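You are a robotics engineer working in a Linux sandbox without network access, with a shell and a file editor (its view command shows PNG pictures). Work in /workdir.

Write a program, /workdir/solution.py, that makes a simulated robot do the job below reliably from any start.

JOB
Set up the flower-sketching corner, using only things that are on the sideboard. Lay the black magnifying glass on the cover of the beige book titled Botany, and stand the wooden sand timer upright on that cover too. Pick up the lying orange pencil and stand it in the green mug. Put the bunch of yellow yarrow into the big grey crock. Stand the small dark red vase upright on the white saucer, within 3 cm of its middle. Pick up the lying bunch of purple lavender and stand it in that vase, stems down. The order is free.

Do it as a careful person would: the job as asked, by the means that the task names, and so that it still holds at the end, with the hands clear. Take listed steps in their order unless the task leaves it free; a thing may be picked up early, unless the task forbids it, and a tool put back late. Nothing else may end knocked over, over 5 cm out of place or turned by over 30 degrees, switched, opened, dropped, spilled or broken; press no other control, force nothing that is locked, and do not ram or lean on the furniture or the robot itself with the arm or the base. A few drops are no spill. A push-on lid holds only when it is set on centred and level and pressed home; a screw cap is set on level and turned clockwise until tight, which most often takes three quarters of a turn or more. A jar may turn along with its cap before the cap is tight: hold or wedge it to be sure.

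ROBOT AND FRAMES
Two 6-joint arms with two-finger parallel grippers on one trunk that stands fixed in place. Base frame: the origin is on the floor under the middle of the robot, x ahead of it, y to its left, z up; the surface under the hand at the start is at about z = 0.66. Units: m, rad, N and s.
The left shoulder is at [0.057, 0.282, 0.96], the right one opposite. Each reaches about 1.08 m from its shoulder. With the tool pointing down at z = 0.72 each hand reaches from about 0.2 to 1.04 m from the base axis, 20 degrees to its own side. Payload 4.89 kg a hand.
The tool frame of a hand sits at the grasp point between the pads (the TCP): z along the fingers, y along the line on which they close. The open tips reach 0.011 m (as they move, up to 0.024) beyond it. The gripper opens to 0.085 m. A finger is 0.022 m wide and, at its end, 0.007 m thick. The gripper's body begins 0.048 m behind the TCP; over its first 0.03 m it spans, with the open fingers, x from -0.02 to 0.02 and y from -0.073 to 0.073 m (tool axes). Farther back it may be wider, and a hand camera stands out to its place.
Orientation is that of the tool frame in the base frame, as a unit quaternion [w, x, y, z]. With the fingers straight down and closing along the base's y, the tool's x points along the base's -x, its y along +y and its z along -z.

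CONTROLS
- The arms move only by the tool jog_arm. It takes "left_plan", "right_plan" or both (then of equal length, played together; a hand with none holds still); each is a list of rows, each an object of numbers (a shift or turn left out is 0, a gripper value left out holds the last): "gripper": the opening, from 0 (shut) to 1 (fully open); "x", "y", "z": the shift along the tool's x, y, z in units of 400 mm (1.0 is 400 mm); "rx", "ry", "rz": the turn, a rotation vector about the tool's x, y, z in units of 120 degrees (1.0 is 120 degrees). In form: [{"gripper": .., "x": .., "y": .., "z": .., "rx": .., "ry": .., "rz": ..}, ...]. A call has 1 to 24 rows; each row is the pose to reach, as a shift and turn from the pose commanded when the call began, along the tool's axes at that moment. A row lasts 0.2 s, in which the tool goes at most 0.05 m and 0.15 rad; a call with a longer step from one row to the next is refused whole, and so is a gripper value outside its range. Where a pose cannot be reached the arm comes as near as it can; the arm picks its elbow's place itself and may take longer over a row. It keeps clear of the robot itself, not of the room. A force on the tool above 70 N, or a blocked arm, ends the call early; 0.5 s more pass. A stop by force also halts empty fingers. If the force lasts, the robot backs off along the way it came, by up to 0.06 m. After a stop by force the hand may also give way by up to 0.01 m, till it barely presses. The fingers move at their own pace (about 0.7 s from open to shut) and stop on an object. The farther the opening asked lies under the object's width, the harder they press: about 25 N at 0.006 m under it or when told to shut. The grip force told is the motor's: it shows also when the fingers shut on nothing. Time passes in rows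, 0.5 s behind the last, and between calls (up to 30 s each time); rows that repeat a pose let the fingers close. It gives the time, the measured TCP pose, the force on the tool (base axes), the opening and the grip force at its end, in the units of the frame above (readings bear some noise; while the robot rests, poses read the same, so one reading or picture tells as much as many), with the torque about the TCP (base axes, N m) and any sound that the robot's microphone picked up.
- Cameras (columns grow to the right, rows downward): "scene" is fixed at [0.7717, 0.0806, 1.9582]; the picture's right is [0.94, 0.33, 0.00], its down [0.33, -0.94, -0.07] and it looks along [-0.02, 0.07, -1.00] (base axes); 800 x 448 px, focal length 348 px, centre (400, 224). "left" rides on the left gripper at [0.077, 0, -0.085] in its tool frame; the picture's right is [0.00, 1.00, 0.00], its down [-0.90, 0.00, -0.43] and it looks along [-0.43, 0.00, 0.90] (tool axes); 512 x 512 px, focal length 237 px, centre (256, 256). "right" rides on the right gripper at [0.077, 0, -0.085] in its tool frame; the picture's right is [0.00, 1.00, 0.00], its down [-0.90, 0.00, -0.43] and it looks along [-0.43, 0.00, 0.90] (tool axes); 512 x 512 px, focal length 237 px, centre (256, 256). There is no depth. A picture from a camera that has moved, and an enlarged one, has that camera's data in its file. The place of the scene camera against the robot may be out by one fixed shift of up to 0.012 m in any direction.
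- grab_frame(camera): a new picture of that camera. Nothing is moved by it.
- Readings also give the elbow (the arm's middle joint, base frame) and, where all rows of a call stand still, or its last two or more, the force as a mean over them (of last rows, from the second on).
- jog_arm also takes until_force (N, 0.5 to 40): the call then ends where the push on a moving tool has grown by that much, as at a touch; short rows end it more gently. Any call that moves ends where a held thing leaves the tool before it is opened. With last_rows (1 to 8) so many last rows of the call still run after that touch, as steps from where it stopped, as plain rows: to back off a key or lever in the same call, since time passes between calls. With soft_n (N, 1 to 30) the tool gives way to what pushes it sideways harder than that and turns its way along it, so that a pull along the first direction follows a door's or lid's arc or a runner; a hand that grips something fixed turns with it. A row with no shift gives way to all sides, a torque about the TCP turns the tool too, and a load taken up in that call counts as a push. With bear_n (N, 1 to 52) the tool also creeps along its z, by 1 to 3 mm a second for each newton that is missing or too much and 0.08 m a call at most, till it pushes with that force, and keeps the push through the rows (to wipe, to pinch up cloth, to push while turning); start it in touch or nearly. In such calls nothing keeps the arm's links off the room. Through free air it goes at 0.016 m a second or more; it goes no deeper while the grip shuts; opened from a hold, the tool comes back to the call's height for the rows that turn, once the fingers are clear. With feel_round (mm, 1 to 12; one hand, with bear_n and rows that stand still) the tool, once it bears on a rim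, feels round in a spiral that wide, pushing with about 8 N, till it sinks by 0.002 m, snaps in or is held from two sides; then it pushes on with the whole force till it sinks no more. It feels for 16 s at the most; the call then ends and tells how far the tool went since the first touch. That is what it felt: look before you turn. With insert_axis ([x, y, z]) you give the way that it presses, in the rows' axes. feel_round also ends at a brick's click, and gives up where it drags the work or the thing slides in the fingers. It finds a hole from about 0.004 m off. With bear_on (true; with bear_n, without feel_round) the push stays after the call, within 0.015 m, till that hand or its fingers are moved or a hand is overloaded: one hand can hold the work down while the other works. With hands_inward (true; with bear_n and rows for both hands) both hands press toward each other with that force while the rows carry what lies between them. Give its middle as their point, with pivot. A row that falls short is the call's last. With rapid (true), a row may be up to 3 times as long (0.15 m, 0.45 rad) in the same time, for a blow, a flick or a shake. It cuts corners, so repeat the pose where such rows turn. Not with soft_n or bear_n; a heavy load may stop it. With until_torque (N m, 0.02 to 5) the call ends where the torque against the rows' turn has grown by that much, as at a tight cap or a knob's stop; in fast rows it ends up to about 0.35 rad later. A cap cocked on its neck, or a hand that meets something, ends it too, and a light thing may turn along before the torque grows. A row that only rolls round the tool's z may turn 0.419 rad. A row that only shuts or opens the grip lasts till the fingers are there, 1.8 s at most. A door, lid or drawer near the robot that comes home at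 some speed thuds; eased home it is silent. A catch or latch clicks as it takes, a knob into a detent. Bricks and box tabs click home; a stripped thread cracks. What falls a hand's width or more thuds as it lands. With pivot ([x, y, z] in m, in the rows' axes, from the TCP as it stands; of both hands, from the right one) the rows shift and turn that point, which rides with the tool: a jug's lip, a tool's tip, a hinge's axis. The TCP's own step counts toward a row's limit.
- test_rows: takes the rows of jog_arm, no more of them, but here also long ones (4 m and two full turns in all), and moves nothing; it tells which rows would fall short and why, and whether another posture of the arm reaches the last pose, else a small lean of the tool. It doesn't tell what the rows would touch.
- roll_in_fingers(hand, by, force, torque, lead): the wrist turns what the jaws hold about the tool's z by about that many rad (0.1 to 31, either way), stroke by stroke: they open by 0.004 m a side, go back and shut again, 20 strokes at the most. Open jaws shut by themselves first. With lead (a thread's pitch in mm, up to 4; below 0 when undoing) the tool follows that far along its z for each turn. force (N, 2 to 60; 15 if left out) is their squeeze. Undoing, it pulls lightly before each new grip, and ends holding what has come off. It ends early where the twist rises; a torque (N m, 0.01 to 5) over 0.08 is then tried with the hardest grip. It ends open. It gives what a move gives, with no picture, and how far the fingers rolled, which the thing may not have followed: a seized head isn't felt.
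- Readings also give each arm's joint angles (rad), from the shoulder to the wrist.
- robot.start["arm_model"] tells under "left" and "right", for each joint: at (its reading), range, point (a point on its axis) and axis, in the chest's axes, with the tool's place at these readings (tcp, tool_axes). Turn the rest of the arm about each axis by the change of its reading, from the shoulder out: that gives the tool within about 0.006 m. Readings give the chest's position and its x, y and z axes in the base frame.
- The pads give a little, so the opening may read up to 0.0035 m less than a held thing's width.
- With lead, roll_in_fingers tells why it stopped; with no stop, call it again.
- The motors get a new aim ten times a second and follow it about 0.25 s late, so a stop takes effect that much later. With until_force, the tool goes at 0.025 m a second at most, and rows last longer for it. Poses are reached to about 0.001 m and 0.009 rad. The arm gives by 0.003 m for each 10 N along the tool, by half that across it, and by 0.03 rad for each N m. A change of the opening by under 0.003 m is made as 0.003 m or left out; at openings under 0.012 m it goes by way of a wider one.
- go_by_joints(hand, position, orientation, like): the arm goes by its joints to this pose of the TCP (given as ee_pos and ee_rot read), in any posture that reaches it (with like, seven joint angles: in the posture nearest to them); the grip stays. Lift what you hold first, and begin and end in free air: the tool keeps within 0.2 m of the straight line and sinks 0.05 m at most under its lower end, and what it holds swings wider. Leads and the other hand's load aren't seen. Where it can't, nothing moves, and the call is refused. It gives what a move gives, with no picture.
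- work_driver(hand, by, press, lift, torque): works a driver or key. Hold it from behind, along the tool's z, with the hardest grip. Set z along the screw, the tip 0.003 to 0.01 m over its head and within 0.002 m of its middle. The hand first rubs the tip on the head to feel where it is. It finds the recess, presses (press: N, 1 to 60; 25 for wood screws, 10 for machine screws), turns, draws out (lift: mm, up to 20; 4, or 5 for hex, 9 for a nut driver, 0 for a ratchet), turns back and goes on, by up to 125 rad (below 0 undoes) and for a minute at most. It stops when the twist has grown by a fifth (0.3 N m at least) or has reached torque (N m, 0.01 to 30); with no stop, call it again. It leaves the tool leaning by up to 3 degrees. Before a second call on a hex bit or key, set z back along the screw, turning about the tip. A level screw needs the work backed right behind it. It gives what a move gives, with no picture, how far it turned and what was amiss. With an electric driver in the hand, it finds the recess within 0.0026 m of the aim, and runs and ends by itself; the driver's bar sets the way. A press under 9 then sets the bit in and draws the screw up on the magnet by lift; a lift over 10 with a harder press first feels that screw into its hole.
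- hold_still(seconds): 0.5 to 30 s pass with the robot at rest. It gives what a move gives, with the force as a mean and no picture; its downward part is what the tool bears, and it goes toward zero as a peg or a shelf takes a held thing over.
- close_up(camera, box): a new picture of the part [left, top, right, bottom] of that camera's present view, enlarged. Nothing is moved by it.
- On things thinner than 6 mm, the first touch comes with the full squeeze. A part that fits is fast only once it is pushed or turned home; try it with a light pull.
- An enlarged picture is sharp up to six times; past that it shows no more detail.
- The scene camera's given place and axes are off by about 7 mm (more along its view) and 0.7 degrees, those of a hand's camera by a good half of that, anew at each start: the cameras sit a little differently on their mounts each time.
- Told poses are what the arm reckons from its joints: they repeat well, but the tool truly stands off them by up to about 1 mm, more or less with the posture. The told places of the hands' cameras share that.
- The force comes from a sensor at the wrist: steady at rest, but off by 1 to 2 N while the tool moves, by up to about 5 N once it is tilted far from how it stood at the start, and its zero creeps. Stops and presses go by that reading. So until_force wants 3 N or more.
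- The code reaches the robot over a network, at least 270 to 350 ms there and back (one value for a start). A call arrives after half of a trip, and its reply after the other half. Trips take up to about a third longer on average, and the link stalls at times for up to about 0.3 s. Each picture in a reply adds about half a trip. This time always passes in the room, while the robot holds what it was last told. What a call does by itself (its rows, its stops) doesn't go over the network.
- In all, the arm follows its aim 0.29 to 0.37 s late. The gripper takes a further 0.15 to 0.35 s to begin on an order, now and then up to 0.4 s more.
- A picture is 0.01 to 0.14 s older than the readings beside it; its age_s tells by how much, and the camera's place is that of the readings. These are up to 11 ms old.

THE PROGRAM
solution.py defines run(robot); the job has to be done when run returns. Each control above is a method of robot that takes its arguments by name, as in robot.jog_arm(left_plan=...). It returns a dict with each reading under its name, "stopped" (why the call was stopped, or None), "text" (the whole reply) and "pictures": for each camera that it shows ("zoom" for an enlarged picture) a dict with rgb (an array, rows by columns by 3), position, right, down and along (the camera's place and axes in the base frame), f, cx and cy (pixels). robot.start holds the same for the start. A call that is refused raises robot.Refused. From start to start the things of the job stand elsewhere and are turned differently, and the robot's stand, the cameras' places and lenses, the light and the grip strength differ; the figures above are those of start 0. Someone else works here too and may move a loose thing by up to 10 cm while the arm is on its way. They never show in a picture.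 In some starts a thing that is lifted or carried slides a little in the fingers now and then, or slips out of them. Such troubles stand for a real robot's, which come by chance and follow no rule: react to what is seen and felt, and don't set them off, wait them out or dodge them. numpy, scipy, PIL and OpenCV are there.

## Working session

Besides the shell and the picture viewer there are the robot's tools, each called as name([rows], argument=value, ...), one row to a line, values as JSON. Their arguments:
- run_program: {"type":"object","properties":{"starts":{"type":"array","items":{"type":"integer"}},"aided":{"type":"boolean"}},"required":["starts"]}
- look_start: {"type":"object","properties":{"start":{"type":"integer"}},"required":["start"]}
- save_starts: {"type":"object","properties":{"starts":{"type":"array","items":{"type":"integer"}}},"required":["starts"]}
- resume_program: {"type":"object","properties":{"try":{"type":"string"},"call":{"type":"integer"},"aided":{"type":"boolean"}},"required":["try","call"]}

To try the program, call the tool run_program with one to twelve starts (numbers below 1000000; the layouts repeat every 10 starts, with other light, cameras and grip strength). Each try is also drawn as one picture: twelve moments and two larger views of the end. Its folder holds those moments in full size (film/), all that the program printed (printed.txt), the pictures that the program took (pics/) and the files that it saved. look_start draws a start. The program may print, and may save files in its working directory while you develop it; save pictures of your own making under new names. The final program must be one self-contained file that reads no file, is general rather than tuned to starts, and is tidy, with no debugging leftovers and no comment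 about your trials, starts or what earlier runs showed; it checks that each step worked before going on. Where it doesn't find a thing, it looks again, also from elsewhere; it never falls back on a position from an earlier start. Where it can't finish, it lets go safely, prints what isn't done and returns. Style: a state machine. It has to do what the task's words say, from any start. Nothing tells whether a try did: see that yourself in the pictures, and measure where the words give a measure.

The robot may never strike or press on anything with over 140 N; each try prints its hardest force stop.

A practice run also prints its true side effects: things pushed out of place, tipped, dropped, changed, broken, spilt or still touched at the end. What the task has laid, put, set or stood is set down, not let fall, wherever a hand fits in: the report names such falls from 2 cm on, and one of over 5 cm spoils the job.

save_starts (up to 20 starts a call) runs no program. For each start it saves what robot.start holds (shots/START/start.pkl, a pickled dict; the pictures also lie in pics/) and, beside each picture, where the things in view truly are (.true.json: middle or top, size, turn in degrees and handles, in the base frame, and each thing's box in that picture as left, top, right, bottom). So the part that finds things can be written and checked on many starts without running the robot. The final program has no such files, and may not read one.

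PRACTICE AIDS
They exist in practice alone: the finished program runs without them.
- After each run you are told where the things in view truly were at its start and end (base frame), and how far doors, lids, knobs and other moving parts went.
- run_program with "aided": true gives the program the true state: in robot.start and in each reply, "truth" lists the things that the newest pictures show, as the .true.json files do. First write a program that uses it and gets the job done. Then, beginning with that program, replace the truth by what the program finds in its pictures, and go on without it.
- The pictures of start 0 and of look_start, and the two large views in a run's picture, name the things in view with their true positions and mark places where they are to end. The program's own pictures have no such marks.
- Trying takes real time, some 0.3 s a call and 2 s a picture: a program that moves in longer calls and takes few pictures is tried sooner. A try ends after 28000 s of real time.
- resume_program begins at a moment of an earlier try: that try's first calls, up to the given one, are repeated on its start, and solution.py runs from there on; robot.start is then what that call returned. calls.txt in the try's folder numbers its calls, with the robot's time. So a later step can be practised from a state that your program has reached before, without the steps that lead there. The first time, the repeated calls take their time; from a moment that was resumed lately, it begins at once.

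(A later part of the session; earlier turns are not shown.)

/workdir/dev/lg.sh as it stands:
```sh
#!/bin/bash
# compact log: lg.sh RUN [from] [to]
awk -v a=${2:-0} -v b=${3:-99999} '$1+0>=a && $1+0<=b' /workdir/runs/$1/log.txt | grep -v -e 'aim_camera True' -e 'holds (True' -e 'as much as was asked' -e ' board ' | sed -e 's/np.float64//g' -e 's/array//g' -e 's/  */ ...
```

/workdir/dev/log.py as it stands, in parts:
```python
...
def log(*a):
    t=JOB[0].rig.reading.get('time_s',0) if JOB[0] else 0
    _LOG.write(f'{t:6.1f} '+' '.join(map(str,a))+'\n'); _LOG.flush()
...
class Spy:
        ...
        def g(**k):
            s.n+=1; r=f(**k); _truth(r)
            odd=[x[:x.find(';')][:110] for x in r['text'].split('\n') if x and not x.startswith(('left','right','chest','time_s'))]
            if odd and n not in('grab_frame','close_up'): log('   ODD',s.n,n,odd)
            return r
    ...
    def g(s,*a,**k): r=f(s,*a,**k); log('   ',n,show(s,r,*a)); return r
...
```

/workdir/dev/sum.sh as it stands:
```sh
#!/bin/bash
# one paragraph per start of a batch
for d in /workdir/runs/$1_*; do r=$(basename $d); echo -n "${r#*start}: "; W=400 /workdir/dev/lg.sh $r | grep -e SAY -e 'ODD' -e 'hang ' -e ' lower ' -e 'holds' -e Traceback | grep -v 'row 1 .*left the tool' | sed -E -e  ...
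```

run_program(starts=[28,38,48,40,41,42,43,44,45,46,47,49], aided=true)

```text
start 28: the program ran to its end; ended at 596 s after 288 calls; force stops 0; side effects: none; picture: runs/029_start28/film.png
truly, at the start (base frame, m): magnifying glass middle [0.691, -0.126, 0.664], turned 154.0 degrees; botany book middle [0.809, -0.272, 0.696], turned -36.0 degrees; sand timer middle [0.879, 0.053, 0.7], turned 141.0 degrees; pencil middle [0.312, 0.127, 0.664], turned 45.0 degrees; mug top [0.443, 0.47, 0.667], turned 152.0 degrees; yarrow bunch middle [0.471, 0.176, 0.678], turned -49.0 degrees; stoneware crock middle [0.938, -0.077, 0.779], turned -45.0 degrees; glazed vase middle [0.788, 0.003, 0.715], turned 177.0 degrees; saucer middle [0.561, -0.022, 0.669], turned 129.0 degrees; lavender bunch middle [0.702, 0.225, 0.671], turned -25.0 degrees
truly, at the end (base frame, m): magnifying glass middle [0.79, -0.303, 0.704], turned 150.0 degrees; botany book middle [0.809, -0.272, 0.696], turned -36.0 degrees; sand timer middle [0.831, -0.244, 0.74], turned 125.0 degrees; pencil middle [0.429, 0.487, 0.742], turned -9.0 degrees; mug top [0.443, 0.47, 0.667], turned 152.0 degrees; yarrow bunch middle [0.935, -0.065, 0.746], turned 157.0 degrees; stoneware crock middle [0.938, -0.077, 0.779], turned -45.0 degrees; glazed vase middle [0.555, -0.024, 0.72], turned 177.0 degrees; saucer middle [0.561, -0.022, 0.669], turned 129.0 degrees; lavender bunch middle [0.558, -0.03, 0.78], turned -167.0 degrees; red vase top [0.555, -0.024, 0.67], turned 177.0 degrees
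truly, parts that move: middle sideboard door turns from 0 (shut) to 100 (open) degrees: 0 at the start, 0 to 0 on the way, 0 at the end
carry: stopped in row 10 (right hand): the held thing left the tool; t | grasp: stopped in row 4 (right hand): the held thing left the tool; th

start 38: the program ran to its end; ended at 505 s after 237 calls; force stops 0; side effects: none; picture: runs/029_start38/film.png
truly, at the start (base frame, m): magnifying glass middle [0.691, -0.126, 0.664], turned 154.0 degrees; botany book middle [0.809, -0.272, 0.696], turned -36.0 degrees; sand timer middle [0.879, 0.053, 0.7], turned 141.0 degrees; pencil middle [0.312, 0.127, 0.664], turned 45.0 degrees; mug top [0.443, 0.47, 0.667], turned 152.0 degrees; yarrow bunch middle [0.471, 0.176, 0.678], turned -49.0 degrees; stoneware crock middle [0.938, -0.077, 0.779], turned -45.0 degrees; glazed vase middle [0.788, 0.003, 0.715], turned 177.0 degrees; saucer middle [0.561, -0.022, 0.669], turned 129.0 degrees; lavender bunch middle [0.702, 0.225, 0.671], turned -25.0 degrees
truly, at the end (base frame, m): magnifying glass middle [0.79, -0.301, 0.704], turned 150.0 degrees; botany book middle [0.809, -0.272, 0.696], turned -36.0 degrees; sand timer middle [0.831, -0.244, 0.74], turned 126.0 degrees; pencil middle [0.427, 0.485, 0.742], turned -26.0 degrees; mug top [0.443, 0.47, 0.667], turned 152.0 degrees; yarrow bunch middle [0.932, -0.092, 0.756], turned 148.0 degrees; stoneware crock middle [0.938, -0.077, 0.779], turned -45.0 degrees; glazed vase middle [0.559, -0.023, 0.72], turned 177.0 degrees; saucer middle [0.561, -0.022, 0.669], turned 129.0 degrees; lavender bunch middle [0.562, -0.03, 0.778], turned -176.0 degrees; red vase top [0.559, -0.023, 0.67], turned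 177.0 degrees
truly, parts that move: middle sideboard door turns from 0 (shut) to 100 (open) degrees: 0 at the start, 0 to 0 on the way, 0 at the end

start 48: the program ran to its end; ended at 483 s after 234 calls; force stops 0; side effects: none; picture: runs/029_start48/film.png
truly, at the start (base frame, m): magnifying glass middle [0.691, -0.126, 0.664], turned 154.0 degrees; botany book middle [0.809, -0.272, 0.696], turned -36.0 degrees; sand timer middle [0.879, 0.053, 0.7], turned 141.0 degrees; pencil middle [0.312, 0.127, 0.664], turned 45.0 degrees; mug top [0.443, 0.47, 0.667], turned 152.0 degrees; yarrow bunch middle [0.471, 0.176, 0.678], turned -49.0 degrees; stoneware crock middle [0.938, -0.077, 0.779], turned -45.0 degrees; glazed vase middle [0.788, 0.003, 0.715], turned 177.0 degrees; saucer middle [0.561, -0.022, 0.669], turned 129.0 degrees; lavender bunch middle [0.702, 0.225, 0.671], turned -25.0 degrees; red vase top [0.788, 0.003, 0.665], turned 177.0 degrees
truly, at the end (base frame, m): magnifying glass middle [0.79, -0.301, 0.704], turned 150.0 degrees; botany book middle [0.809, -0.272, 0.696], turned -36.0 degrees; sand timer middle [0.83, -0.244, 0.74], turned 126.0 degrees; pencil middle [0.446, 0.491, 0.742], turned -81.0 degrees; mug top [0.443, 0.47, 0.667], turned 152.0 degrees; yarrow bunch middle [0.937, -0.094, 0.747], turned -155.0 degrees; stoneware crock middle [0.938, -0.077, 0.779], turned -45.0 degrees; glazed vase middle [0.561, -0.021, 0.72], turned 163.0 degrees; saucer middle [0.561, -0.022, 0.669], turned 129.0 degrees; lavender bunch middle [0.565, -0.026, 0.783], turned 65.0 degrees; red vase top [0.561, -0.021, 0.67], turned 163.0 degrees
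truly, parts that move: middle sideboard door turns from 0 (shut) to 100 (open) degrees: 0 at the start, 0 to 0 on the way, 0 at the end

start 40: the program ran to its end; ended at 674 s after 303 calls; force stops 0; side effects: none; picture: runs/029_start40/film.png
truly, at the start (base frame, m): magnifying glass middle [0.772, 0.004, 0.664], turned 54.0 degrees; botany book middle [0.773, -0.237, 0.696], turned -36.0 degrees; sand timer middle [0.727, 0.198, 0.7], turned 89.0 degrees; pencil middle [0.276, 0.162, 0.664], turned 45.0 degrees; yarrow bunch middle [0.435, 0.211, 0.678], turned -49.0 degrees; stoneware crock middle [0.969, -0.066, 0.779], turned 126.0 degrees; glazed vase middle [0.616, 0.067, 0.715], turned 80.0 degrees; saucer middle [0.489, -0.094, 0.669], turned -133.0 degrees; lavender bunch middle [0.525, 0.402, 0.671], turned 161.0 degrees; red vase top [0.616, 0.067, 0.665], turned 80.0 degrees
truly, at the end (base frame, m): magnifying glass middle [0.795, -0.21, 0.704], turned -30.0 degrees; botany book middle [0.773, -0.237, 0.696], turned -36.0 degrees; sand timer middle [0.755, -0.267, 0.74], turned 60.0 degrees; pencil middle [0.361, 0.588, 0.739], turned -179.0 degrees; mug top [0.371, 0.572, 0.667], turned -111.0 degrees; yarrow bunch middle [0.477, -0.031, 0.69], turned 38.0 degrees; stoneware crock middle [0.969, -0.066, 0.779], turned 126.0 degrees; glazed vase middle [0.488, -0.093, 0.72], turned 66.0 degrees; saucer middle [0.489, -0.094, 0.669], turned -133.0 degrees; lavender bunch middle [0.488, -0.086, 0.777], turned -19.0 degrees; red vase top [0.488, -0.093, 0.67], turned 66.0 degrees
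truly, parts that move: middle sideboard door turns from 0 (shut) to 100 (open) degrees: 0 at the start, 0 to 0 on the way, 0 at the end
grasp: the yarrow has been moved | carry: stopped in row 8 (left hand): the held thing left the tool; the | carry: stopped in row 4 (left hand): the held thing left the tool; the | carry: stopped in row 5 (left hand): the held thing left the tool; the | carry: stopped in row 4 (left hand): the held thing left the tool; the | Not done: the yarrow is in the crock

start 41: the program ran to its end; ended at 510 s after 233 calls; force stops 0; side effects: none; picture: runs/029_start41/film.png
truly, at the start (base frame, m): magnifying glass middle [0.595, -0.245, 0.664], turned 53.0 degrees; botany book middle [0.773, -0.308, 0.696], turned -36.0 degrees; sand timer middle [0.749, 0.071, 0.7], turned 141.0 degrees; pencil middle [0.276, 0.091, 0.664], turned 45.0 degrees; mug top [0.484, 0.394, 0.667], turned -175.0 degrees; yarrow bunch middle [0.435, 0.14, 0.678], turned -49.0 degrees; stoneware crock middle [0.902, -0.113, 0.779], turned -45.0 degrees; glazed vase middle [0.791, 0.004, 0.715], turned -107.0 degrees; saucer middle [0.504, -0.127, 0.669], turned 92.0 degrees; lavender bunch middle [0.6, 0.255, 0.671], turned 138.0 degrees
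truly, at the end (base frame, m): magnifying glass middle [0.753, -0.337, 0.704], turned -30.0 degrees; botany book middle [0.773, -0.308, 0.696], turned -36.0 degrees; sand timer middle [0.794, -0.281, 0.74], turned 127.0 degrees; pencil middle [0.498, 0.411, 0.742], turned 14.0 degrees; mug top [0.484, 0.394, 0.667], turned -175.0 degrees; yarrow bunch middle [0.9, -0.123, 0.745], turned -136.0 degrees; stoneware crock middle [0.902, -0.113, 0.779], turned -45.0 degrees; glazed vase middle [0.502, -0.125, 0.72], turned -108.0 degrees; saucer middle [0.504, -0.127, 0.669], turned 93.0 degrees; lavender bunch middle [0.498, -0.122, 0.783], turned -133.0 degrees; red vase top [0.502, -0.125, 0.67], turned -108.0 degrees
truly, parts that move: right sideboard door turns from 0 (shut) to 100 (open) degrees: 0 at the start, 0 to 0 on the way, 0 at the end; middle sideboard door turns from 0 (shut) to 100 (open) degrees: 0 at the start, 0 to 0 on the way, 0 at the end

start 42: the program ran to its end; ended at 380 s after 162 calls; force stops 0; side effects: none; picture: runs/029_start42/film.png
truly, at the start (base frame, m): magnifying glass middle [0.609, -0.114, 0.664], turned 29.0 degrees; botany book middle [0.809, -0.272, 0.696], turned -36.0 degrees; sand timer middle [0.742, 0.152, 0.7], turned -59.0 degrees; pencil middle [0.312, 0.127, 0.664], turned 45.0 degrees; mug top [0.604, 0.356, 0.667], turned 152.0 degrees; yarrow bunch middle [0.471, 0.176, 0.678], turned -49.0 degrees; stoneware crock middle [0.989, -0.078, 0.779], turned 47.0 degrees; glazed vase middle [0.7, 0.021, 0.715], turned 92.0 degrees; saucer middle [0.545, -0.01, 0.669], turned -45.0 degrees; lavender bunch middle [0.582, 0.224, 0.671], turned -45.0 degrees
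truly, at the end (base frame, m): magnifying glass middle [0.789, -0.3, 0.704], turned -30.0 degrees; botany book middle [0.809, -0.272, 0.696], turned -36.0 degrees; sand timer middle [0.831, -0.246, 0.74], turned -94.0 degrees; pencil middle [0.612, 0.373, 0.74], turned 58.0 degrees; mug top [0.604, 0.356, 0.667], turned 152.0 degrees; yarrow bunch middle [0.564, 0.042, 0.693], turned 5.0 degrees; stoneware crock middle [0.989, -0.078, 0.779], turned 47.0 degrees; glazed vase middle [0.693, 0.099, 0.715], turned 94.0 degrees; saucer middle [0.545, -0.01, 0.669], turned -45.0 degrees; lavender bunch middle [0.582, 0.224, 0.671], turned -45.0 degrees
carry: stopped in row 4 (left hand): the held thing left the tool; the | carry: stopped in row 9 (left hand): the held thing left the tool; the | Not done: the yarrow is in the crock | Not done: the vase stands on the saucer | Not done: the lavender stands in the vase

start 43: the program ran to its end; ended at 521 s after 230 calls; force stops 0; side effects: none; picture: runs/029_start43/film.png
truly, at the start (base frame, m): magnifying glass middle [0.676, -0.169, 0.664], turned -132.0 degrees; botany book middle [0.809, -0.343, 0.696], turned -36.0 degrees; sand timer middle [0.652, -0.033, 0.7], turned -114.0 degrees; pencil middle [0.312, 0.056, 0.664], turned 45.0 degrees; mug top [0.452, 0.363, 0.667], turned 151.0 degrees; yarrow bunch middle [0.471, 0.105, 0.678], turned -49.0 degrees; stoneware crock middle [0.938, -0.148, 0.779], turned -45.0 degrees; glazed vase middle [0.779, 0.105, 0.715], turned 58.0 degrees; saucer middle [0.503, -0.156, 0.669], turned -63.0 degrees; lavender bunch middle [0.624, 0.198, 0.671], turned 127.0 degrees; red vase top [0.779, 0.105, 0.665], turned 58.0 degrees
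truly, at the end (base frame, m): magnifying glass middle [0.788, -0.371, 0.704], turned 150.0 degrees; botany book middle [0.809, -0.343, 0.696], turned -36.0 degrees; sand timer middle [0.831, -0.316, 0.74], turned -144.0 degrees; pencil middle [0.441, 0.381, 0.742], turned 22.0 degrees; mug top [0.452, 0.363, 0.667], turned 151.0 degrees; yarrow bunch middle [0.94, -0.136, 0.746], turned 130.0 degrees; stoneware crock middle [0.938, -0.148, 0.779], turned -45.0 degrees; glazed vase middle [0.499, -0.155, 0.72], turned 42.0 degrees; saucer middle [0.503, -0.156, 0.669], turned -63.0 degrees; lavender bunch middle [0.5, -0.161, 0.778], turned 120.0 degrees; red vase top [0.499, -0.155, 0.67], turned 42.0 degrees
truly, parts that move: middle sideboard door turns from 0 (shut) to 100 (open) degrees: 0 at the start, 0 to 0 on the way, 0 at the end; right sideboard door turns from 0 (shut) to 100 (open) degrees: 0 at the start, 0 to 0 on the way, 0 at the end

start 44: the program ran to its end; ended at 475 s after 227 calls; force stops 0; side effects: none; picture: runs/029_start44/film.png
truly, at the start (base frame, m): magnifying glass middle [0.525, -0.178, 0.664], turned 170.0 degrees; botany book middle [0.738, -0.272, 0.696], turned -36.0 degrees; sand timer middle [0.791, 0.07, 0.7], turned 2.0 degrees; pencil middle [0.241, 0.127, 0.664], turned 45.0 degrees; mug top [0.476, 0.414, 0.667], turned -138.0 degrees; yarrow bunch middle [0.4, 0.176, 0.678], turned -49.0 degrees; stoneware crock middle [0.867, -0.077, 0.779], turned -45.0 degrees; glazed vase middle [0.636, 0.108, 0.715], turned 106.0 degrees; saucer middle [0.541, 0.005, 0.669], turned -64.0 degrees; lavender bunch middle [0.518, 0.228, 0.671], turned -52.0 degrees
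truly, at the end (base frame, m): magnifying glass middle [0.718, -0.302, 0.704], turned 150.0 degrees; botany book middle [0.738, -0.272, 0.696], turned -36.0 degrees; sand timer middle [0.761, -0.246, 0.74], turned -11.0 degrees; pencil middle [0.482, 0.432, 0.739], turned 124.0 degrees; mug top [0.476, 0.414, 0.667], turned -138.0 degrees; yarrow bunch middle [0.444, 0.002, 0.667], turned 83.0 degrees; stoneware crock middle [0.867, -0.077, 0.779], turned -45.0 degrees; glazed vase middle [0.541, 0.003, 0.72], turned 105.0 degrees; saucer middle [0.541, 0.005, 0.669], turned -64.0 degrees; lavender bunch middle [0.545, 0.0, 0.782], turned 65.0 degrees; red vase top [0.541, 0.003, 0.67], turned 105.0 degrees
grasp: the thing has left the fingers | Not done: the yarrow is in the crock

start 45: the program ran to its end; ended at 505 s after 234 calls; force stops 0; side effects: none; picture: runs/029_start45/film.png
truly, at the start (base frame, m): magnifying glass middle [0.42, -0.177, 0.664], turned -146.0 degrees; botany book middle [0.479, -0.415, 0.696], turned -81.0 degrees; sand timer middle [0.699, -0.134, 0.7], turned -176.0 degrees; pencil middle [0.41, 0.219, 0.664], turned 0.0 degrees; mug top [0.768, 0.438, 0.667], turned 170.0 degrees; yarrow bunch middle [0.557, 0.142, 0.678], turned -94.0 degrees; stoneware crock middle [0.708, -0.368, 0.779], turned -90.0 degrees; glazed vase middle [0.597, -0.21, 0.715], turned 13.0 degrees; saucer middle [0.575, -0.063, 0.669], turned 164.0 degrees; lavender bunch middle [0.764, 0.052, 0.671], turned 115.0 degrees; red vase top [0.597, -0.21, 0.665], turned 13.0 degrees
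truly, at the end (base frame, m): magnifying glass middle [0.513, -0.409, 0.704], turned 105.0 degrees; botany book middle [0.479, -0.415, 0.696], turned -81.0 degrees; sand timer middle [0.446, -0.422, 0.74], turned 154.0 degrees; pencil middle [0.786, 0.447, 0.739], turned -107.0 degrees; mug top [0.768, 0.438, 0.667], turned 170.0 degrees; yarrow bunch middle [0.718, -0.338, 0.77], turned 81.0 degrees; stoneware crock middle [0.708, -0.368, 0.779], turned -90.0 degrees; glazed vase middle [0.574, -0.065, 0.72], turned 29.0 degrees; saucer middle [0.575, -0.063, 0.669], turned 164.0 degrees; lavender bunch middle [0.572, -0.059, 0.778], turned -40.0 degrees; red vase top [0.574, -0.065, 0.67], turned 29.0 degrees
truly, parts that move: right sideboard door turns from 0 (shut) to 100 (open) degrees: 0 at the start, 0 to 0 on the way, 0 at the end; middle sideboard door turns from 0 (shut) to 100 (open) degrees: 0 at the start, 0 to 0 on the way, 0 at the end

start 46: the program ran to its end; ended at 592 s after 280 calls; force stops 0; side effects: cut lavender broken; picture: runs/029_start46/film.png
truly, at the start (base frame, m): magnifying glass middle [0.467, -0.169, 0.664], turned 126.0 degrees; botany book middle [0.738, -0.272, 0.696], turned -36.0 degrees; sand timer middle [0.68, 0.204, 0.7], turned 46.0 degrees; pencil middle [0.241, 0.127, 0.664], turned 45.0 degrees; mug top [0.36, 0.435, 0.667], turned 14.0 degrees; yarrow bunch middle [0.4, 0.176, 0.678], turned -49.0 degrees; stoneware crock middle [0.867, -0.077, 0.779], turned -45.0 degrees; glazed vase middle [0.733, 0.033, 0.715], turned -32.0 degrees; saucer middle [0.525, -0.052, 0.669], turned -142.0 degrees; lavender bunch middle [0.535, 0.198, 0.671], turned 139.0 degrees
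truly, at the end (base frame, m): magnifying glass middle [0.718, -0.303, 0.704], turned 134.0 degrees; botany book middle [0.738, -0.272, 0.696], turned -36.0 degrees; sand timer middle [0.765, -0.246, 0.74], turned 16.0 degrees; pencil middle [0.357, 0.453, 0.739], turned -87.0 degrees; mug top [0.36, 0.435, 0.667], turned 14.0 degrees; yarrow bunch middle [0.87, -0.089, 0.746], turned -130.0 degrees; stoneware crock middle [0.867, -0.077, 0.779], turned -45.0 degrees; glazed vase middle [0.525, -0.049, 0.72], turned -33.0 degrees; saucer middle [0.525, -0.052, 0.669], turned -141.0 degrees; lavender bunch middle [0.528, -0.055, 0.773], turned -174.0 degrees; red vase top [0.525, -0.049, 0.67], turned -33.0 degrees
grasp: stopped in row 3 (right hand): the held thing left the tool; th

start 47: the program ran to its end; ended at 502 s after 221 calls; force stops 0; side effects: none; picture: runs/029_start47/film.png
truly, at the start (base frame, m): magnifying glass middle [0.691, -0.131, 0.664], turned 42.0 degrees; botany book middle [0.809, -0.343, 0.696], turned -36.0 degrees; sand timer middle [0.569, -0.001, 0.7], turned 66.0 degrees; pencil middle [0.312, 0.056, 0.664], turned 45.0 degrees; mug top [0.429, 0.415, 0.667], turned -77.0 degrees; yarrow bunch middle [0.471, 0.105, 0.678], turned -49.0 degrees; stoneware crock middle [0.938, -0.148, 0.779], turned -45.0 degrees; glazed vase middle [0.747, 0.082, 0.715], turned -53.0 degrees; saucer middle [0.45, -0.11, 0.669], turned -65.0 degrees; lavender bunch middle [0.609, 0.2, 0.671], turned 125.0 degrees; red vase top [0.747, 0.082, 0.665], turned -53.0 degrees
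truly, at the end (base frame, m): magnifying glass middle [0.787, -0.37, 0.704], turned -30.0 degrees; botany book middle [0.809, -0.343, 0.696], turned -36.0 degrees; sand timer middle [0.83, -0.317, 0.74], turned 51.0 degrees; pencil middle [0.426, 0.434, 0.739], turned -174.0 degrees; mug top [0.429, 0.415, 0.667], turned -77.0 degrees; yarrow bunch middle [0.945, -0.154, 0.756], turned -137.0 degrees; stoneware crock middle [0.938, -0.147, 0.779], turned -45.0 degrees; glazed vase middle [0.449, -0.111, 0.72], turned -54.0 degrees; saucer middle [0.45, -0.11, 0.669], turned -65.0 degrees; lavender bunch middle [0.453, -0.116, 0.783], turned 109.0 degrees; red vase top [0.449, -0.111, 0.67], turned -54.0 degrees
truly, parts that move: middle sideboard door turns from 0 (shut) to 100 (open) degrees: 0 at the start, 0 to 0 on the way, 0 at the end

start 49: the program ran to its end; ended at 584 s after 268 calls; force stops 0; side effects: none; picture: runs/029_start49/film.png
truly, at the start (base frame, m): magnifying glass middle [0.431, -0.107, 0.664], turned 144.0 degrees; botany book middle [0.773, -0.308, 0.696], turned -36.0 degrees; sand timer middle [0.704, 0.071, 0.7], turned 149.0 degrees; pencil middle [0.276, 0.091, 0.664], turned 45.0 degrees; mug top [0.39, 0.442, 0.667], turned 39.0 degrees; yarrow bunch middle [0.435, 0.14, 0.678], turned -49.0 degrees; stoneware crock middle [0.902, -0.113, 0.779], turned -45.0 degrees; glazed vase middle [0.775, -0.01, 0.715], turned -84.0 degrees; saucer middle [0.552, -0.066, 0.669], turned -48.0 degrees; lavender bunch middle [0.616, 0.25, 0.671], turned -76.0 degrees
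truly, at the end (base frame, m): magnifying glass middle [0.754, -0.336, 0.704], turned 135.0 degrees; botany book middle [0.773, -0.308, 0.696], turned -36.0 degrees; sand timer middle [0.795, -0.281, 0.74], turned 119.0 degrees; pencil middle [0.38, 0.459, 0.739], turned -175.0 degrees; mug top [0.39, 0.442, 0.667], turned 39.0 degrees; yarrow bunch middle [0.898, -0.103, 0.746], turned 83.0 degrees; stoneware crock middle [0.902, -0.113, 0.779], turned -45.0 degrees; glazed vase middle [0.553, -0.066, 0.72], turned -84.0 degrees; saucer middle [0.552, -0.066, 0.669], turned -48.0 degrees; lavender bunch middle [0.551, -0.061, 0.78], turned -140.0 degrees; red vase top [0.553, -0.066, 0.67], turned -84.0 degrees
truly, parts that move: middle sideboard door turns from 0 (shut) to 100 (open) degrees: 0 at the start, 0 to 0 on the way, 0 at the end; right sideboard door turns from 0 (shut) to 100 (open) degrees: 0 at the start, 0 to 0 on the way, 0 at the end
grasp: the vase has been moved | approach: no free way for the left arm | search: no free way for the left arm | search: no free way for the left arm | search: the arm fell short
```

```bash
cd /workdir; dev/sum.sh 029
```

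```text
28: L0.0004 L0.0012  185.9 ODD 82 ['row 10 (right hand): LEFT']  188.9 SAY carry: row 10 (right hand): LEFT  192.5 holds (False, 0.0461, 0.1) H1[-6.9 0.1 -0.1]2.6 L-0.0078 L-0.0016  392.5 ODD 184 ['row 4 (right hand): LEFT']  394.1 SAY grasp: row 4 (right hand): LEFT  397.8 holds (False, 0.0339, 0.1) H2[2.8 -2.2 4.2]0.8 H1[0.4 0. 0. ]0.2 L0.0027 H1[2.1 0.1 -1.6]0.2 L-0.0015 
38: L0.0001 L0.0009 H1[-10.5 0. 6.8]0.2 L-0.0114 L-0.0018 H2[2.4 -2.6 3.5]0.8 H1[-0.6 -0. 2. ]2.0 L0.0008 H1[-0.2 -0. -0.4]0.2 L-0.002 
40: L-0.0004 L-0.0005  184.1 SAY grasp: the yarrow has been moved  246.5 ODD 95 ['row 8 (left hand): LEFT']  248.7 SAY carry: row 8 (left hand): LEFT  252.2 holds (False, 0.0455, 0.1)  307.8 ODD 121 ['row 4 (left hand): LEFT']  309.5 SAY carry: row 4 (left hand): LEFT  312.1 holds (False, 0.0461, 0.0)  374.1 ODD 148 ['heard: thu', 'row 5 (left hand): LEFT']  376.0 SAY carry: row 5 (left hand): LEFT  379.4 holds (False, 0.0455, 0.1)  433.7 ODD 177 ['row 4 (left hand): LEFT']  435.7 SAY carry: row 4 (left hand): LEFT  439.2 holds (False, 0.0403, 0.1) L-0.0018 H2[2.3 -0.7 9.1]2.8 H1[0.6 -0. -0.5]1.0 H1[0.6 -0. -0. ]1.0 L-0.0014 H1[0.7 0. 0.3]0.2 L0.0034  673.8 SAY Not done: the yarrow is in the crock 
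41: L-0.0003 L-0.0007 H1[-11.3 -0.1 7.7]0.7 L-0.0078 L-0.0008 H2[1.3 -1.9 6.6]1.6 H1[0.5 0. -1.2]1.1 L0.002 H1[1.6 0.2 0. ]0.2 L-0.0024 
42: L0.0029 L0.0185  205.0 ODD 82 ['row 4 (left hand): LEFT']  206.8 SAY carry: row 4 (left hand): LEFT  210.5 holds (False, 0.0403, 0.0)  269.3 ODD 110 ['row 9 (left hand): LEFT']  271.9 SAY carry: row 9 (left hand): LEFT  275.6 holds (False, 0.0441, 0.0) H1[-0.2 0. 0.1]0.7 L0.0025  376.0 SAY Not done: the yarrow is in the crock  376.0 SAY Not done: the vase stands on the saucer  376.0 SAY Not done: the lavender stands in the vase 
43: L0.0003 L0.0011 H1[-4.5 0.1 -0.4]2.7 L-0.0049 L-0.0006 H2[1.9 -1. 5.5]1.0 H1[1.3 0.1 -0.5]0.7 L0.0002 H1[-1.3 -0.1 0.1]0.2 L-0.0037 
44: L0.0003 L0.0041  216.1 ODD 100 ['heard: thu']  219.5 holds (False, 0.0289, 0.1)  219.5 SAY grasp: the thing has left the fingers  223.0 holds (False, 0.0229, 0.1) L0.001 H2[2.8 1.6 6.5]1.0 H2[-1.7 -7.1 -2. ]2.7 H1[-0.8 -0. -0.9]0.8 L0.0022 H1[-0.2 0. -0.8]0.2 L0.0027  475.0 SAY Not done: the yarrow is in the crock 
45: L0.0003 L0.0014 H1[-4.1 0. 0.2]1.5 L-0.0035 L-0.0019 H2[2.1 -1. 4.9]0.7 H1[-0.1 -0. 0.5]0.7 L-0.0016 L0.0039 
46: L0.0003 L-0.0003 H1[-8.8 -0.1 5.2]1.0 L-0.0051 L-0.0027  358.8 ODD 162 ['row 3 (right hand): LEFT']  361.1 SAY grasp: row 3 (right hand): LEFT  364.8 holds (False, 0.0328, 0.1) H2[2.2 -2.5 5.5]1.0 H1[-1.2 0.2 1.6]1.8 L-0.0002 H1[-0. 0. 1.5]0.2 L0.0033 
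47: L0.0001 L0.0006 H1[-1.8 -0.1 -3.3]5.7 L0.0312 L-0.0018 H2[1.6 1.5 3. ]2.4 L-0.0027 H1[0.6 0. 0.2]0.2 L0.0051 
48: L0.0004 L0.0007 H1[-10.3 0. 5.2]0.7 L-0.0089 L-0.0014 H2[-4.8 4.2 5.3]0.9 H1[-0.5 -0. 0.7]1.1 L0.0039 H1[0.5 0. 1.6]0.2 L0.0002 
49: L-0.0 L0.0012 H1[4.9 -0.3 -7.9]6.5 L-0.0117  315.4 SAY grasp: the vase has been moved L-0.0013 H2[4.5 2.8 6.6]1.5 H1[0. -0. -0.1]0.2 L0.001  445.9 SAY approach: no free way for the left arm  452.8 SAY search: no free way for the left arm  457.0 SAY search: no free way for the left arm  462.8 SAY search: the arm fell short H1[-0.1 0. 1.5]0.2 L0.0027 
```

```bash
cd /workdir && cat > dev/g.sh <<'E'
#!/bin/bash
# g.sh RUN PATTERN SECONDS [nth]
t=$(grep "$2" /workdir/runs/$1/log.txt | sed -n "${4:-1}p" | awk '{print $1}')
awk -v a=$t -v d=$3 '$1+0>=a && $1+0<=a+d' /workdir/runs/$1/log.txt | grep -v -e aim_cam -e "${X:-zzz}" | sed -e 's/np.float64//g' -e 's/  */ /g' -e 's/cpu.*//' -e 's/array//g' -e 's/: the force on the tool changed by as much as was asked//' -e 's/; the commanded.*//' -e 's/the held thing left the tool/LEFT/' -e 's/jog_arm //' | cut -c1-${W:-120}; echo
E
chmod +x dev/g.sh; X='see\|RECOVER\|SEARCH\|CHOOSE\|APPROACH\|end [rsa]' dev/g.sh 029_start46 "GRASP lav" 95; X='see\|RECOVER\|SEARCH\|CHOOSE\|APPROACH\|end [rsa]' dev/g.sh 029_start28 "GRASP lav" 27;  X='see\|RECOVER\|SEARCH\|CHOOSE\|APPROACH\|end [rs]\|SAY\|feel\|row [0-9] ....\?.\? hand).]' dev/g.sh 029_start40 "GRASP yar" 225 2
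```

```text
 339.4 GRASP lavender call 149
 344.9 ODD 153 ['stopped in row 7 (right hand)']
 348.3 feel_for_top 0.0012
 348.3 ODD 156 ['stopped in row 1 (right hand): LEFT']
 351.6 grip r 45.0: 45.5/0.6
 352.7 grip r 45.0: 45.5/1.2
 352.7 ODD 158 ['stopped in row 1 (right hand): LEFT']
 355.3 grip r 42.0: 52.0/0.0
 357.4 grip r 42.0: 45.2/0.1
 358.8 grip r 38.9: 38.3/27.1
 358.8 holds (True, 0.0383, 27.1)
 358.8 ODD 162 ['stopped in row 3 (right hand): LEFT']
 361.1 end grasp ([0.535, 0.195, 0.671], 137.0, 2) 
 361.1 SAY grasp: stopped in row 3 (right hand): LEFT
 362.9 grip r 35.9: 36.0/0.0
 364.8 grip r 32.8: 32.8/0.1
 364.8 holds (False, 0.0328, 0.1)
 366.5 grip r 64.0: 64.1/0.1
 380.3 plan lavender right flip 1.0 cost 2.0 lean 20 side -1.0 down [ 0.532 -0.0603 0.8398] 
 398.2 GRASP lavender call 179
 403.8 ODD 183 ['stopped in row 7 (right hand)']
 407.3 feel_for_top 0.0014
 409.6 grip r 45.0: 44.8/0.2
 410.9 grip r 42.0: 40.9/2.1
 410.9 ODD 188 ['stopped in row 1 (right hand): LEFT']
 413.9 grip r 38.9: 38.0/28.1
 413.9 ODD 189 ['stopped in row 1 (right hand): LEFT']
 414.9 grip r 38.9: 40.9/0.1
 417.0 grip r 38.9: 40.3/4.7
 418.9 grip r 42.4: 42.5/0.0
 418.9 ODD 192 ['stopped in row 1 (right hand): LEFT']
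 421.3 grip r 37.5: 38.3/5.2
 422.5 grip r 37.5: 38.3/5.0
 424.4 grip r 41.0: 40.9/0.1
 426.8 grip r 36.1: 38.0/6.2
 428.8 grip r 39.6: 40.0/1.1
 431.0 grip r 34.7: 37.6/10.4
 431.0 holds (True, 0.0376, 10.4)

 372.4 GRASP lavender call 171
 378.0 ODD 175 ['stopped in row 9 (right hand)']
 381.8 feel_for_top 0.0009
 384.2 grip r 45.0: 45.6/0.2
 386.0 grip r 42.0: 43.5/4.6
 387.9 grip r 45.5: 46.1/0.1
 390.1 grip r 40.6: 42.9/7.6
 390.1 holds (True, 0.0429, 7.6)
 392.5 ODD 184 ['stopped in row 4 (right hand): LEFT']
 394.1 end grasp ([0.705, 0.228, 0.671], -25.0, 2) 
 394.1 SAY grasp: stopped in row 4 (right hand): LEFT
 395.9 grip r 37.5: 36.8/0.1
 397.8 grip r 34.5: 33.9/0.1
 397.8 holds (False, 0.0339, 0.1)

 227.8 end approach ([0.415, 0.173, 0.678], -59.0, 1) 
 227.8 GRASP yarrow call 83
 233.7 ODD 87 ['stopped in row 7 (left hand)']
 240.2 grip l 52.0: 54.8/10.1
 240.2 holds (True, 0.0548, 10.1)
 244.6 holds (True, 0.0551, 7.3)
 244.6 end grasp ([0.413, 0.171, 0.747], -50.0, 1) 
 244.6 CARRY yarrow call 93
 246.5 ODD 95 ['stopped in row 8 (left hand): LEFT']
 248.7 end carry ([0.48, 0.072, 0.678], -33.0, 1) 
 250.5 grip l 49.0: 49.6/0.1
 252.2 grip l 45.9: 45.5/0.1
 252.2 holds (False, 0.0455, 0.1)
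 254.0 grip l 74.0: 74.5/0.0
 264.2 plan stems left flip 1.0 cost 2.2 lean 20 side -1.0 down [ 0.6202 -0.0083 0.8845] 
 291.2 end approach ([0.48, 0.072, 0.678], -33.0, 1) 
 291.2 GRASP yarrow call 110
 296.7 ODD 114 ['stopped in row 7 (left hand)']
 303.5 grip l 52.0: 56.8/14.8
 303.5 holds (True, 0.0568, 14.8)
 307.8 holds (True, 0.0563, 14.5)
 307.8 end grasp ([0.481, 0.071, 0.747], -27.0, 1) 
 307.8 CARRY yarrow call 120
 307.8 ODD 121 ['stopped in row 4 (left hand): LEFT']
 309.5 end carry ([0.46, 0.05, 0.678], 1.0, 1) 
 310.6 grip l 49.0: 50.8/0.1
 312.1 grip l 45.9: 46.1/0.0
 312.1 holds (False, 0.0461, 0.0)
 313.8 grip l 74.0: 73.9/0.1
 324.7 plan stems left flip 1.0 cost 1.9 lean 20 side -1.0 down [ 0.6202 -0.0083 0.8845] 
 355.4 end approach ([0.46, 0.05, 0.678], 1.0, 1) 
 355.4 GRASP yarrow call 136
 361.1 ODD 140 ['stopped in row 7 (left hand)']
 367.8 grip l 52.0: 56.0/11.6
 367.8 holds (True, 0.056, 11.6)
 372.3 holds (True, 0.056, 11.3)
 372.3 end grasp ([0.459, 0.049, 0.747], 8.0, 1) 
 372.3 CARRY yarrow call 146
 374.1 ODD 148 ['heard: thu', 'stopped in row 5 (left hand): LEFT']
 376.0 end carry ([0.491, -0.006, 0.678], 22.0, 1) 
 377.7 grip l 49.0: 48.4/0.1
 379.4 grip l 45.9: 45.5/0.1
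 379.4 holds (False, 0.0455, 0.1)
 381.2 grip l 74.0: 74.5/0.1
 392.0 plan stems left flip 1.0 cost 6.7 lean 22 side -1.0 down [ 0.6208 -0.0024 0.8864] 
 411.2 end approach ([0.491, -0.006, 0.678], 22.0, 1) 
 411.2 GRASP yarrow call 163
 416.8 ODD 167 ['stopped in row 8 (left hand)']
 422.9 grip l 52.0: 52.8/1.1
 425.4 grip l 49.0: 51.3/3.5
 427.8 grip l 52.5: 52.8/0.6
 429.3 grip l 47.6: 50.5/8.9
 429.3 holds (True, 0.0505, 8.9)
 433.7 holds (True, 0.0499, 8.4)
 433.7 end grasp ([0.49, -0.008, 0.746], 27.0, 1) 
 433.7 CARRY yarrow call 176
 433.7 ODD 177 ['stopped in row 4 (left hand): LEFT']
 435.7 end carry ([0.477, -0.031, 0.69], 38.0, 7) 
 437.4 grip l 44.5: 43.5/0.1
 439.2 grip l 41.5: 40.3/0.1
 439.2 holds (False, 0.0403, 0.1)
 440.9 grip l 74.0: 74.5/0.1
 451.6 plan vase left flip 1.0 cost 2.5 lean 0 side -1.0 down [ 0.4892 -0.0949 0.774 ] 
```

```bash
cd /workdir; wc -l src/*.py; cat src/00_head.py src/50_rig.py
```

```text
   102 src/00_head.py
   132 src/10_kin.py
   195 src/20_plan.py
   226 src/30_view.py
    89 src/35_things.py
   384 src/40_find.py
   117 src/50_rig.py
   271 src/60_grasp.py
   206 src/65_crew.py
   352 src/70_job.py
  2074 total
"""Sets up the flower-sketching corner on the sideboard."""
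from dataclasses import dataclass, field, replace
from enum import Enum
from itertools import combinations, islice, product

import cv2
import numpy as np
from scipy import ndimage
from scipy.optimize import least_squares
from scipy.spatial.transform import Rotation

UP = np.array([0.0, 0.0, 1.0])
ARMS = ("left", "right")


class Setback(Exception):
    """A step did not work as planned; the state machine decides what follows."""


class Missing(Setback):
    """A thing is not where it should be."""

    def __init__(self, name):
        super().__init__(f"the {name} is not where it should be")
        self.name = name


def other(arm):
    return ARMS[1 - ARMS.index(arm)]


# ---------------------------------------------------------------- geometry

def unit(v):
    v = np.asarray(v, float)
    return v / np.linalg.norm(v, axis=-1, keepdims=True)


def heading(angle):
    return np.array([np.cos(angle), np.sin(angle), 0.0])


def azimuth(v):
    return float(np.arctan2(v[1], v[0]))


def at_height(point, z):
    return np.array([point[0], point[1], z])


def gap(a, b):
    """Horizontal distance of two points."""
    return float(np.hypot(a[0] - b[0], a[1] - b[1]))


def turn(rotvec):
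    return Rotation.from_rotvec(rotvec).as_matrix()


def turn_between(a, b):
    """The shortest rotation that takes direction a to direction b."""
    axis = np.cross(a, b)
    sine = np.linalg.norm(axis)
    return np.eye(3) if sine < 1e-9 else turn(axis / sine * np.arctan2(sine, np.dot(a, b)))


def axes(z, x_hint):
    """A rotation with this z axis whose x axis is as near to the hint as can be."""
    z = unit(z)
    x = unit(x_hint - z * np.dot(x_hint, z))
    return np.column_stack([x, np.cross(z, x), z])


@dataclass(frozen=True)
class Pose:
    p: np.ndarray
    R: np.ndarray

    def __matmul__(self, other):
        return Pose(self.p + self.R @ other.p, self.R @ other.R)

    def inverse(self):
        return Pose(-self.R.T @ self.p, self.R.T)

    def apply(self, points):
        return np.asarray(points) @ self.R.T + self.p

    def shifted(self, by):
        return Pose(self.p + by, self.R)

    def backed(self, by):
        return self.shifted(-by * self.R[:, 2])

    def line_to(self, other, step=0.01, angle=0.05):
        """Evenly spaced poses on the straight way to the other pose, without this one."""
        spin = Rotation.from_matrix(self.R.T @ other.R).as_rotvec()
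        count = int(max(np.linalg.norm(other.p - self.p) / step, np.linalg.norm(spin) / angle)) + 1
        parts = np.arange(1, count + 1) / count
        turns = turn(parts[:, None] * spin)
        return [Pose(self.p + k * (other.p - self.p), self.R @ r) for k, r in zip(parts, turns)]


# ---------------------------------------------------------------- the robot

class Rig:
    """The robot's controls in terms of poses in the base frame."""

    def __init__(self, robot):
        self.robot, self.reading = robot, robot.start
        self.aim = {arm: self.pose(arm) for arm in ARMS}
        self.asked = {arm: self.opening(arm) for arm in ARMS}
        self.camera_error = {}

    def pose(self, arm):
        rotation = Rotation.from_quat(np.roll(self.reading[arm + "_ee_rot"], -1))
        return Pose(np.array(self.reading[arm + "_ee_pos"], float), rotation.as_matrix())

    def joints(self, arm):
        return np.delete(np.array(self.reading[arm + "_joint angles"], float), 2)

    def opening(self, arm):
        return float(self.reading[arm + "_opening"])

    def squeeze(self, arm):
        return float(self.reading[arm + "_grasp_force"])

    def force(self, arm):
        return np.array(self.reading[arm + "_ft_force"], float)

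    def _jog(self, arm, rows, **options):
        self.reading = self.robot.jog_arm(**{arm + "_plan": rows}, **options)
        if self.reading["stopped"]:
            self.aim[arm] = self.pose(arm)
        return self.reading["stopped"]

    def follow(self, arm, poses, **options):
        """Goes through the poses, one row each. Returns why it stopped early, or None."""
        for first in range(0, len(poses), 24):
            steps = [self.aim[arm].inverse() @ pose for pose in poses[first:first + 24]]
            rows = [np.append(s.p / 0.4, Rotation.from_matrix(s.R).as_rotvec() / np.radians(120)) for s in steps]
            stopped = self._jog(arm, [dict(zip(("x", "y", "z", "rx", "ry", "rz"), row.tolist())) for row in rows], **options)
            if stopped:
                return stopped
            self.aim[arm] = poses[first + len(steps) - 1]
            if np.linalg.norm(self.aim[arm].p - self.pose(arm).p) > 0.02:
                self.aim[arm] = self.pose(arm)
                return "the arm fell short"
        return None

    def move(self, arm, pose, pace=0.025, **options):
        return self.follow(arm, self.aim[arm].line_to(pose, pace, 3 * pace), **options)

    def travel(self, arm, corners, pace):
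        """Follows a route in joint space; pace is the longest step of a row."""
        for a, b in zip(corners, corners[1:]):
            if a[4] * b[4] < 0:
                stopped = self._change_posture(arm, b)
            else:
                stopped = self.follow(arm, paced(self.aim[arm], tool_poses(arm, joint_line(a, b, 0.004)), pace))
            if stopped or np.abs(self.joints(arm) - b).max() > 0.15:
                return stopped or "the arm took another posture"
        return None

    def _change_posture(self, arm, q):
        pose = tool_poses(arm, q)[0]
        try:
            self.reading = self.robot.go_by_joints(
                hand=arm, position=pose.p.tolist(), like=np.insert(q, 2, 0.0).tolist(),
                orientation=np.roll(Rotation.from_matrix(pose.R).as_quat(), 1).tolist())
        except self.robot.Refused as refusal:
            return str(refusal)
        self.aim[arm] = self.pose(arm) if self.reading["stopped"] else pose
        return self.reading["stopped"]

    def set_opening(self, arm, width):
        self.asked[arm] = float(np.clip(width, 0, FULL_OPENING))
        return self._jog(arm, [{"gripper": self.asked[arm] / FULL_OPENING}])

    def rest(self, seconds=0.5):
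        self.reading = self.robot.hold_still(seconds=seconds)

    def balls(self, arm):
        return arm_balls(arm, self.joints(arm), self.opening(arm))

    def view_of(self, camera, picture):
        view = View.of(camera, picture).corrected(self.camera_error.get(camera, np.zeros(6)))
        for arm in ARMS:
            centres, radii = self.balls(arm)
            ahead = (centres - view.pose.p) @ view.pose.R[:, 2] > 0.015
            view.hide(centres[ahead], radii[ahead] + (0.0 if arm == camera else 0.006))
        if camera in ARMS:
            view.hide(self.pose(camera).apply([(0, y, -0.068) for y in (-0.02, 0, 0.02)]), np.full(3, 0.03))
        beam = [(x, y, 0.77) for x in np.arange(-0.11, 0.13, 0.047) for y in np.arange(-0.53, 0.54, 0.053)]
        view.hide(np.array(beam), np.full(len(beam), 0.045))
        return view

    def look(self, camera):
        return self.view_of(camera, self.robot.grab_frame(camera=camera)["pictures"][camera])

    def look_closely(self, view, points):
        """An enlarged picture of the part of a present view that holds the points."""
        pixels = view.pixels(points)
        low, high = pixels.min(axis=0), pixels.max(axis=0)
        half = np.clip(((high - low) / view.size).max(), 1 / 6, 1) * view.size / 2
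        middle = np.clip((low + high) / 2, half, view.size - half)
        box = np.round(np.concatenate([middle - half, middle + half])).astype(int).tolist()
        return self.view_of(view.camera, self.robot.close_up(camera=view.camera, box=box)["pictures"]["zoom"])


def paced(start, poses, pace):
    """Picks rows from closely spaced poses, so that the tool speeds up and slows down gently."""
    steps = [a.inverse() @ b for a, b in zip([start] + poses, poses)]
    way = np.cumsum([max(np.linalg.norm(s.p), Rotation.from_matrix(s.R).magnitude() / 3) for s in steps]) / pace
    count = int(way[-1]) + 2
    speeds = np.minimum(1, 0.5 * np.minimum(np.arange(1, count + 1), np.arange(count, 0, -1)))
    rows = np.searchsorted(way, np.cumsum(speeds) / speeds.sum() * way[-1] - 1e-9)
    return [poses[k] for k in np.minimum(rows, len(poses) - 1)]
```

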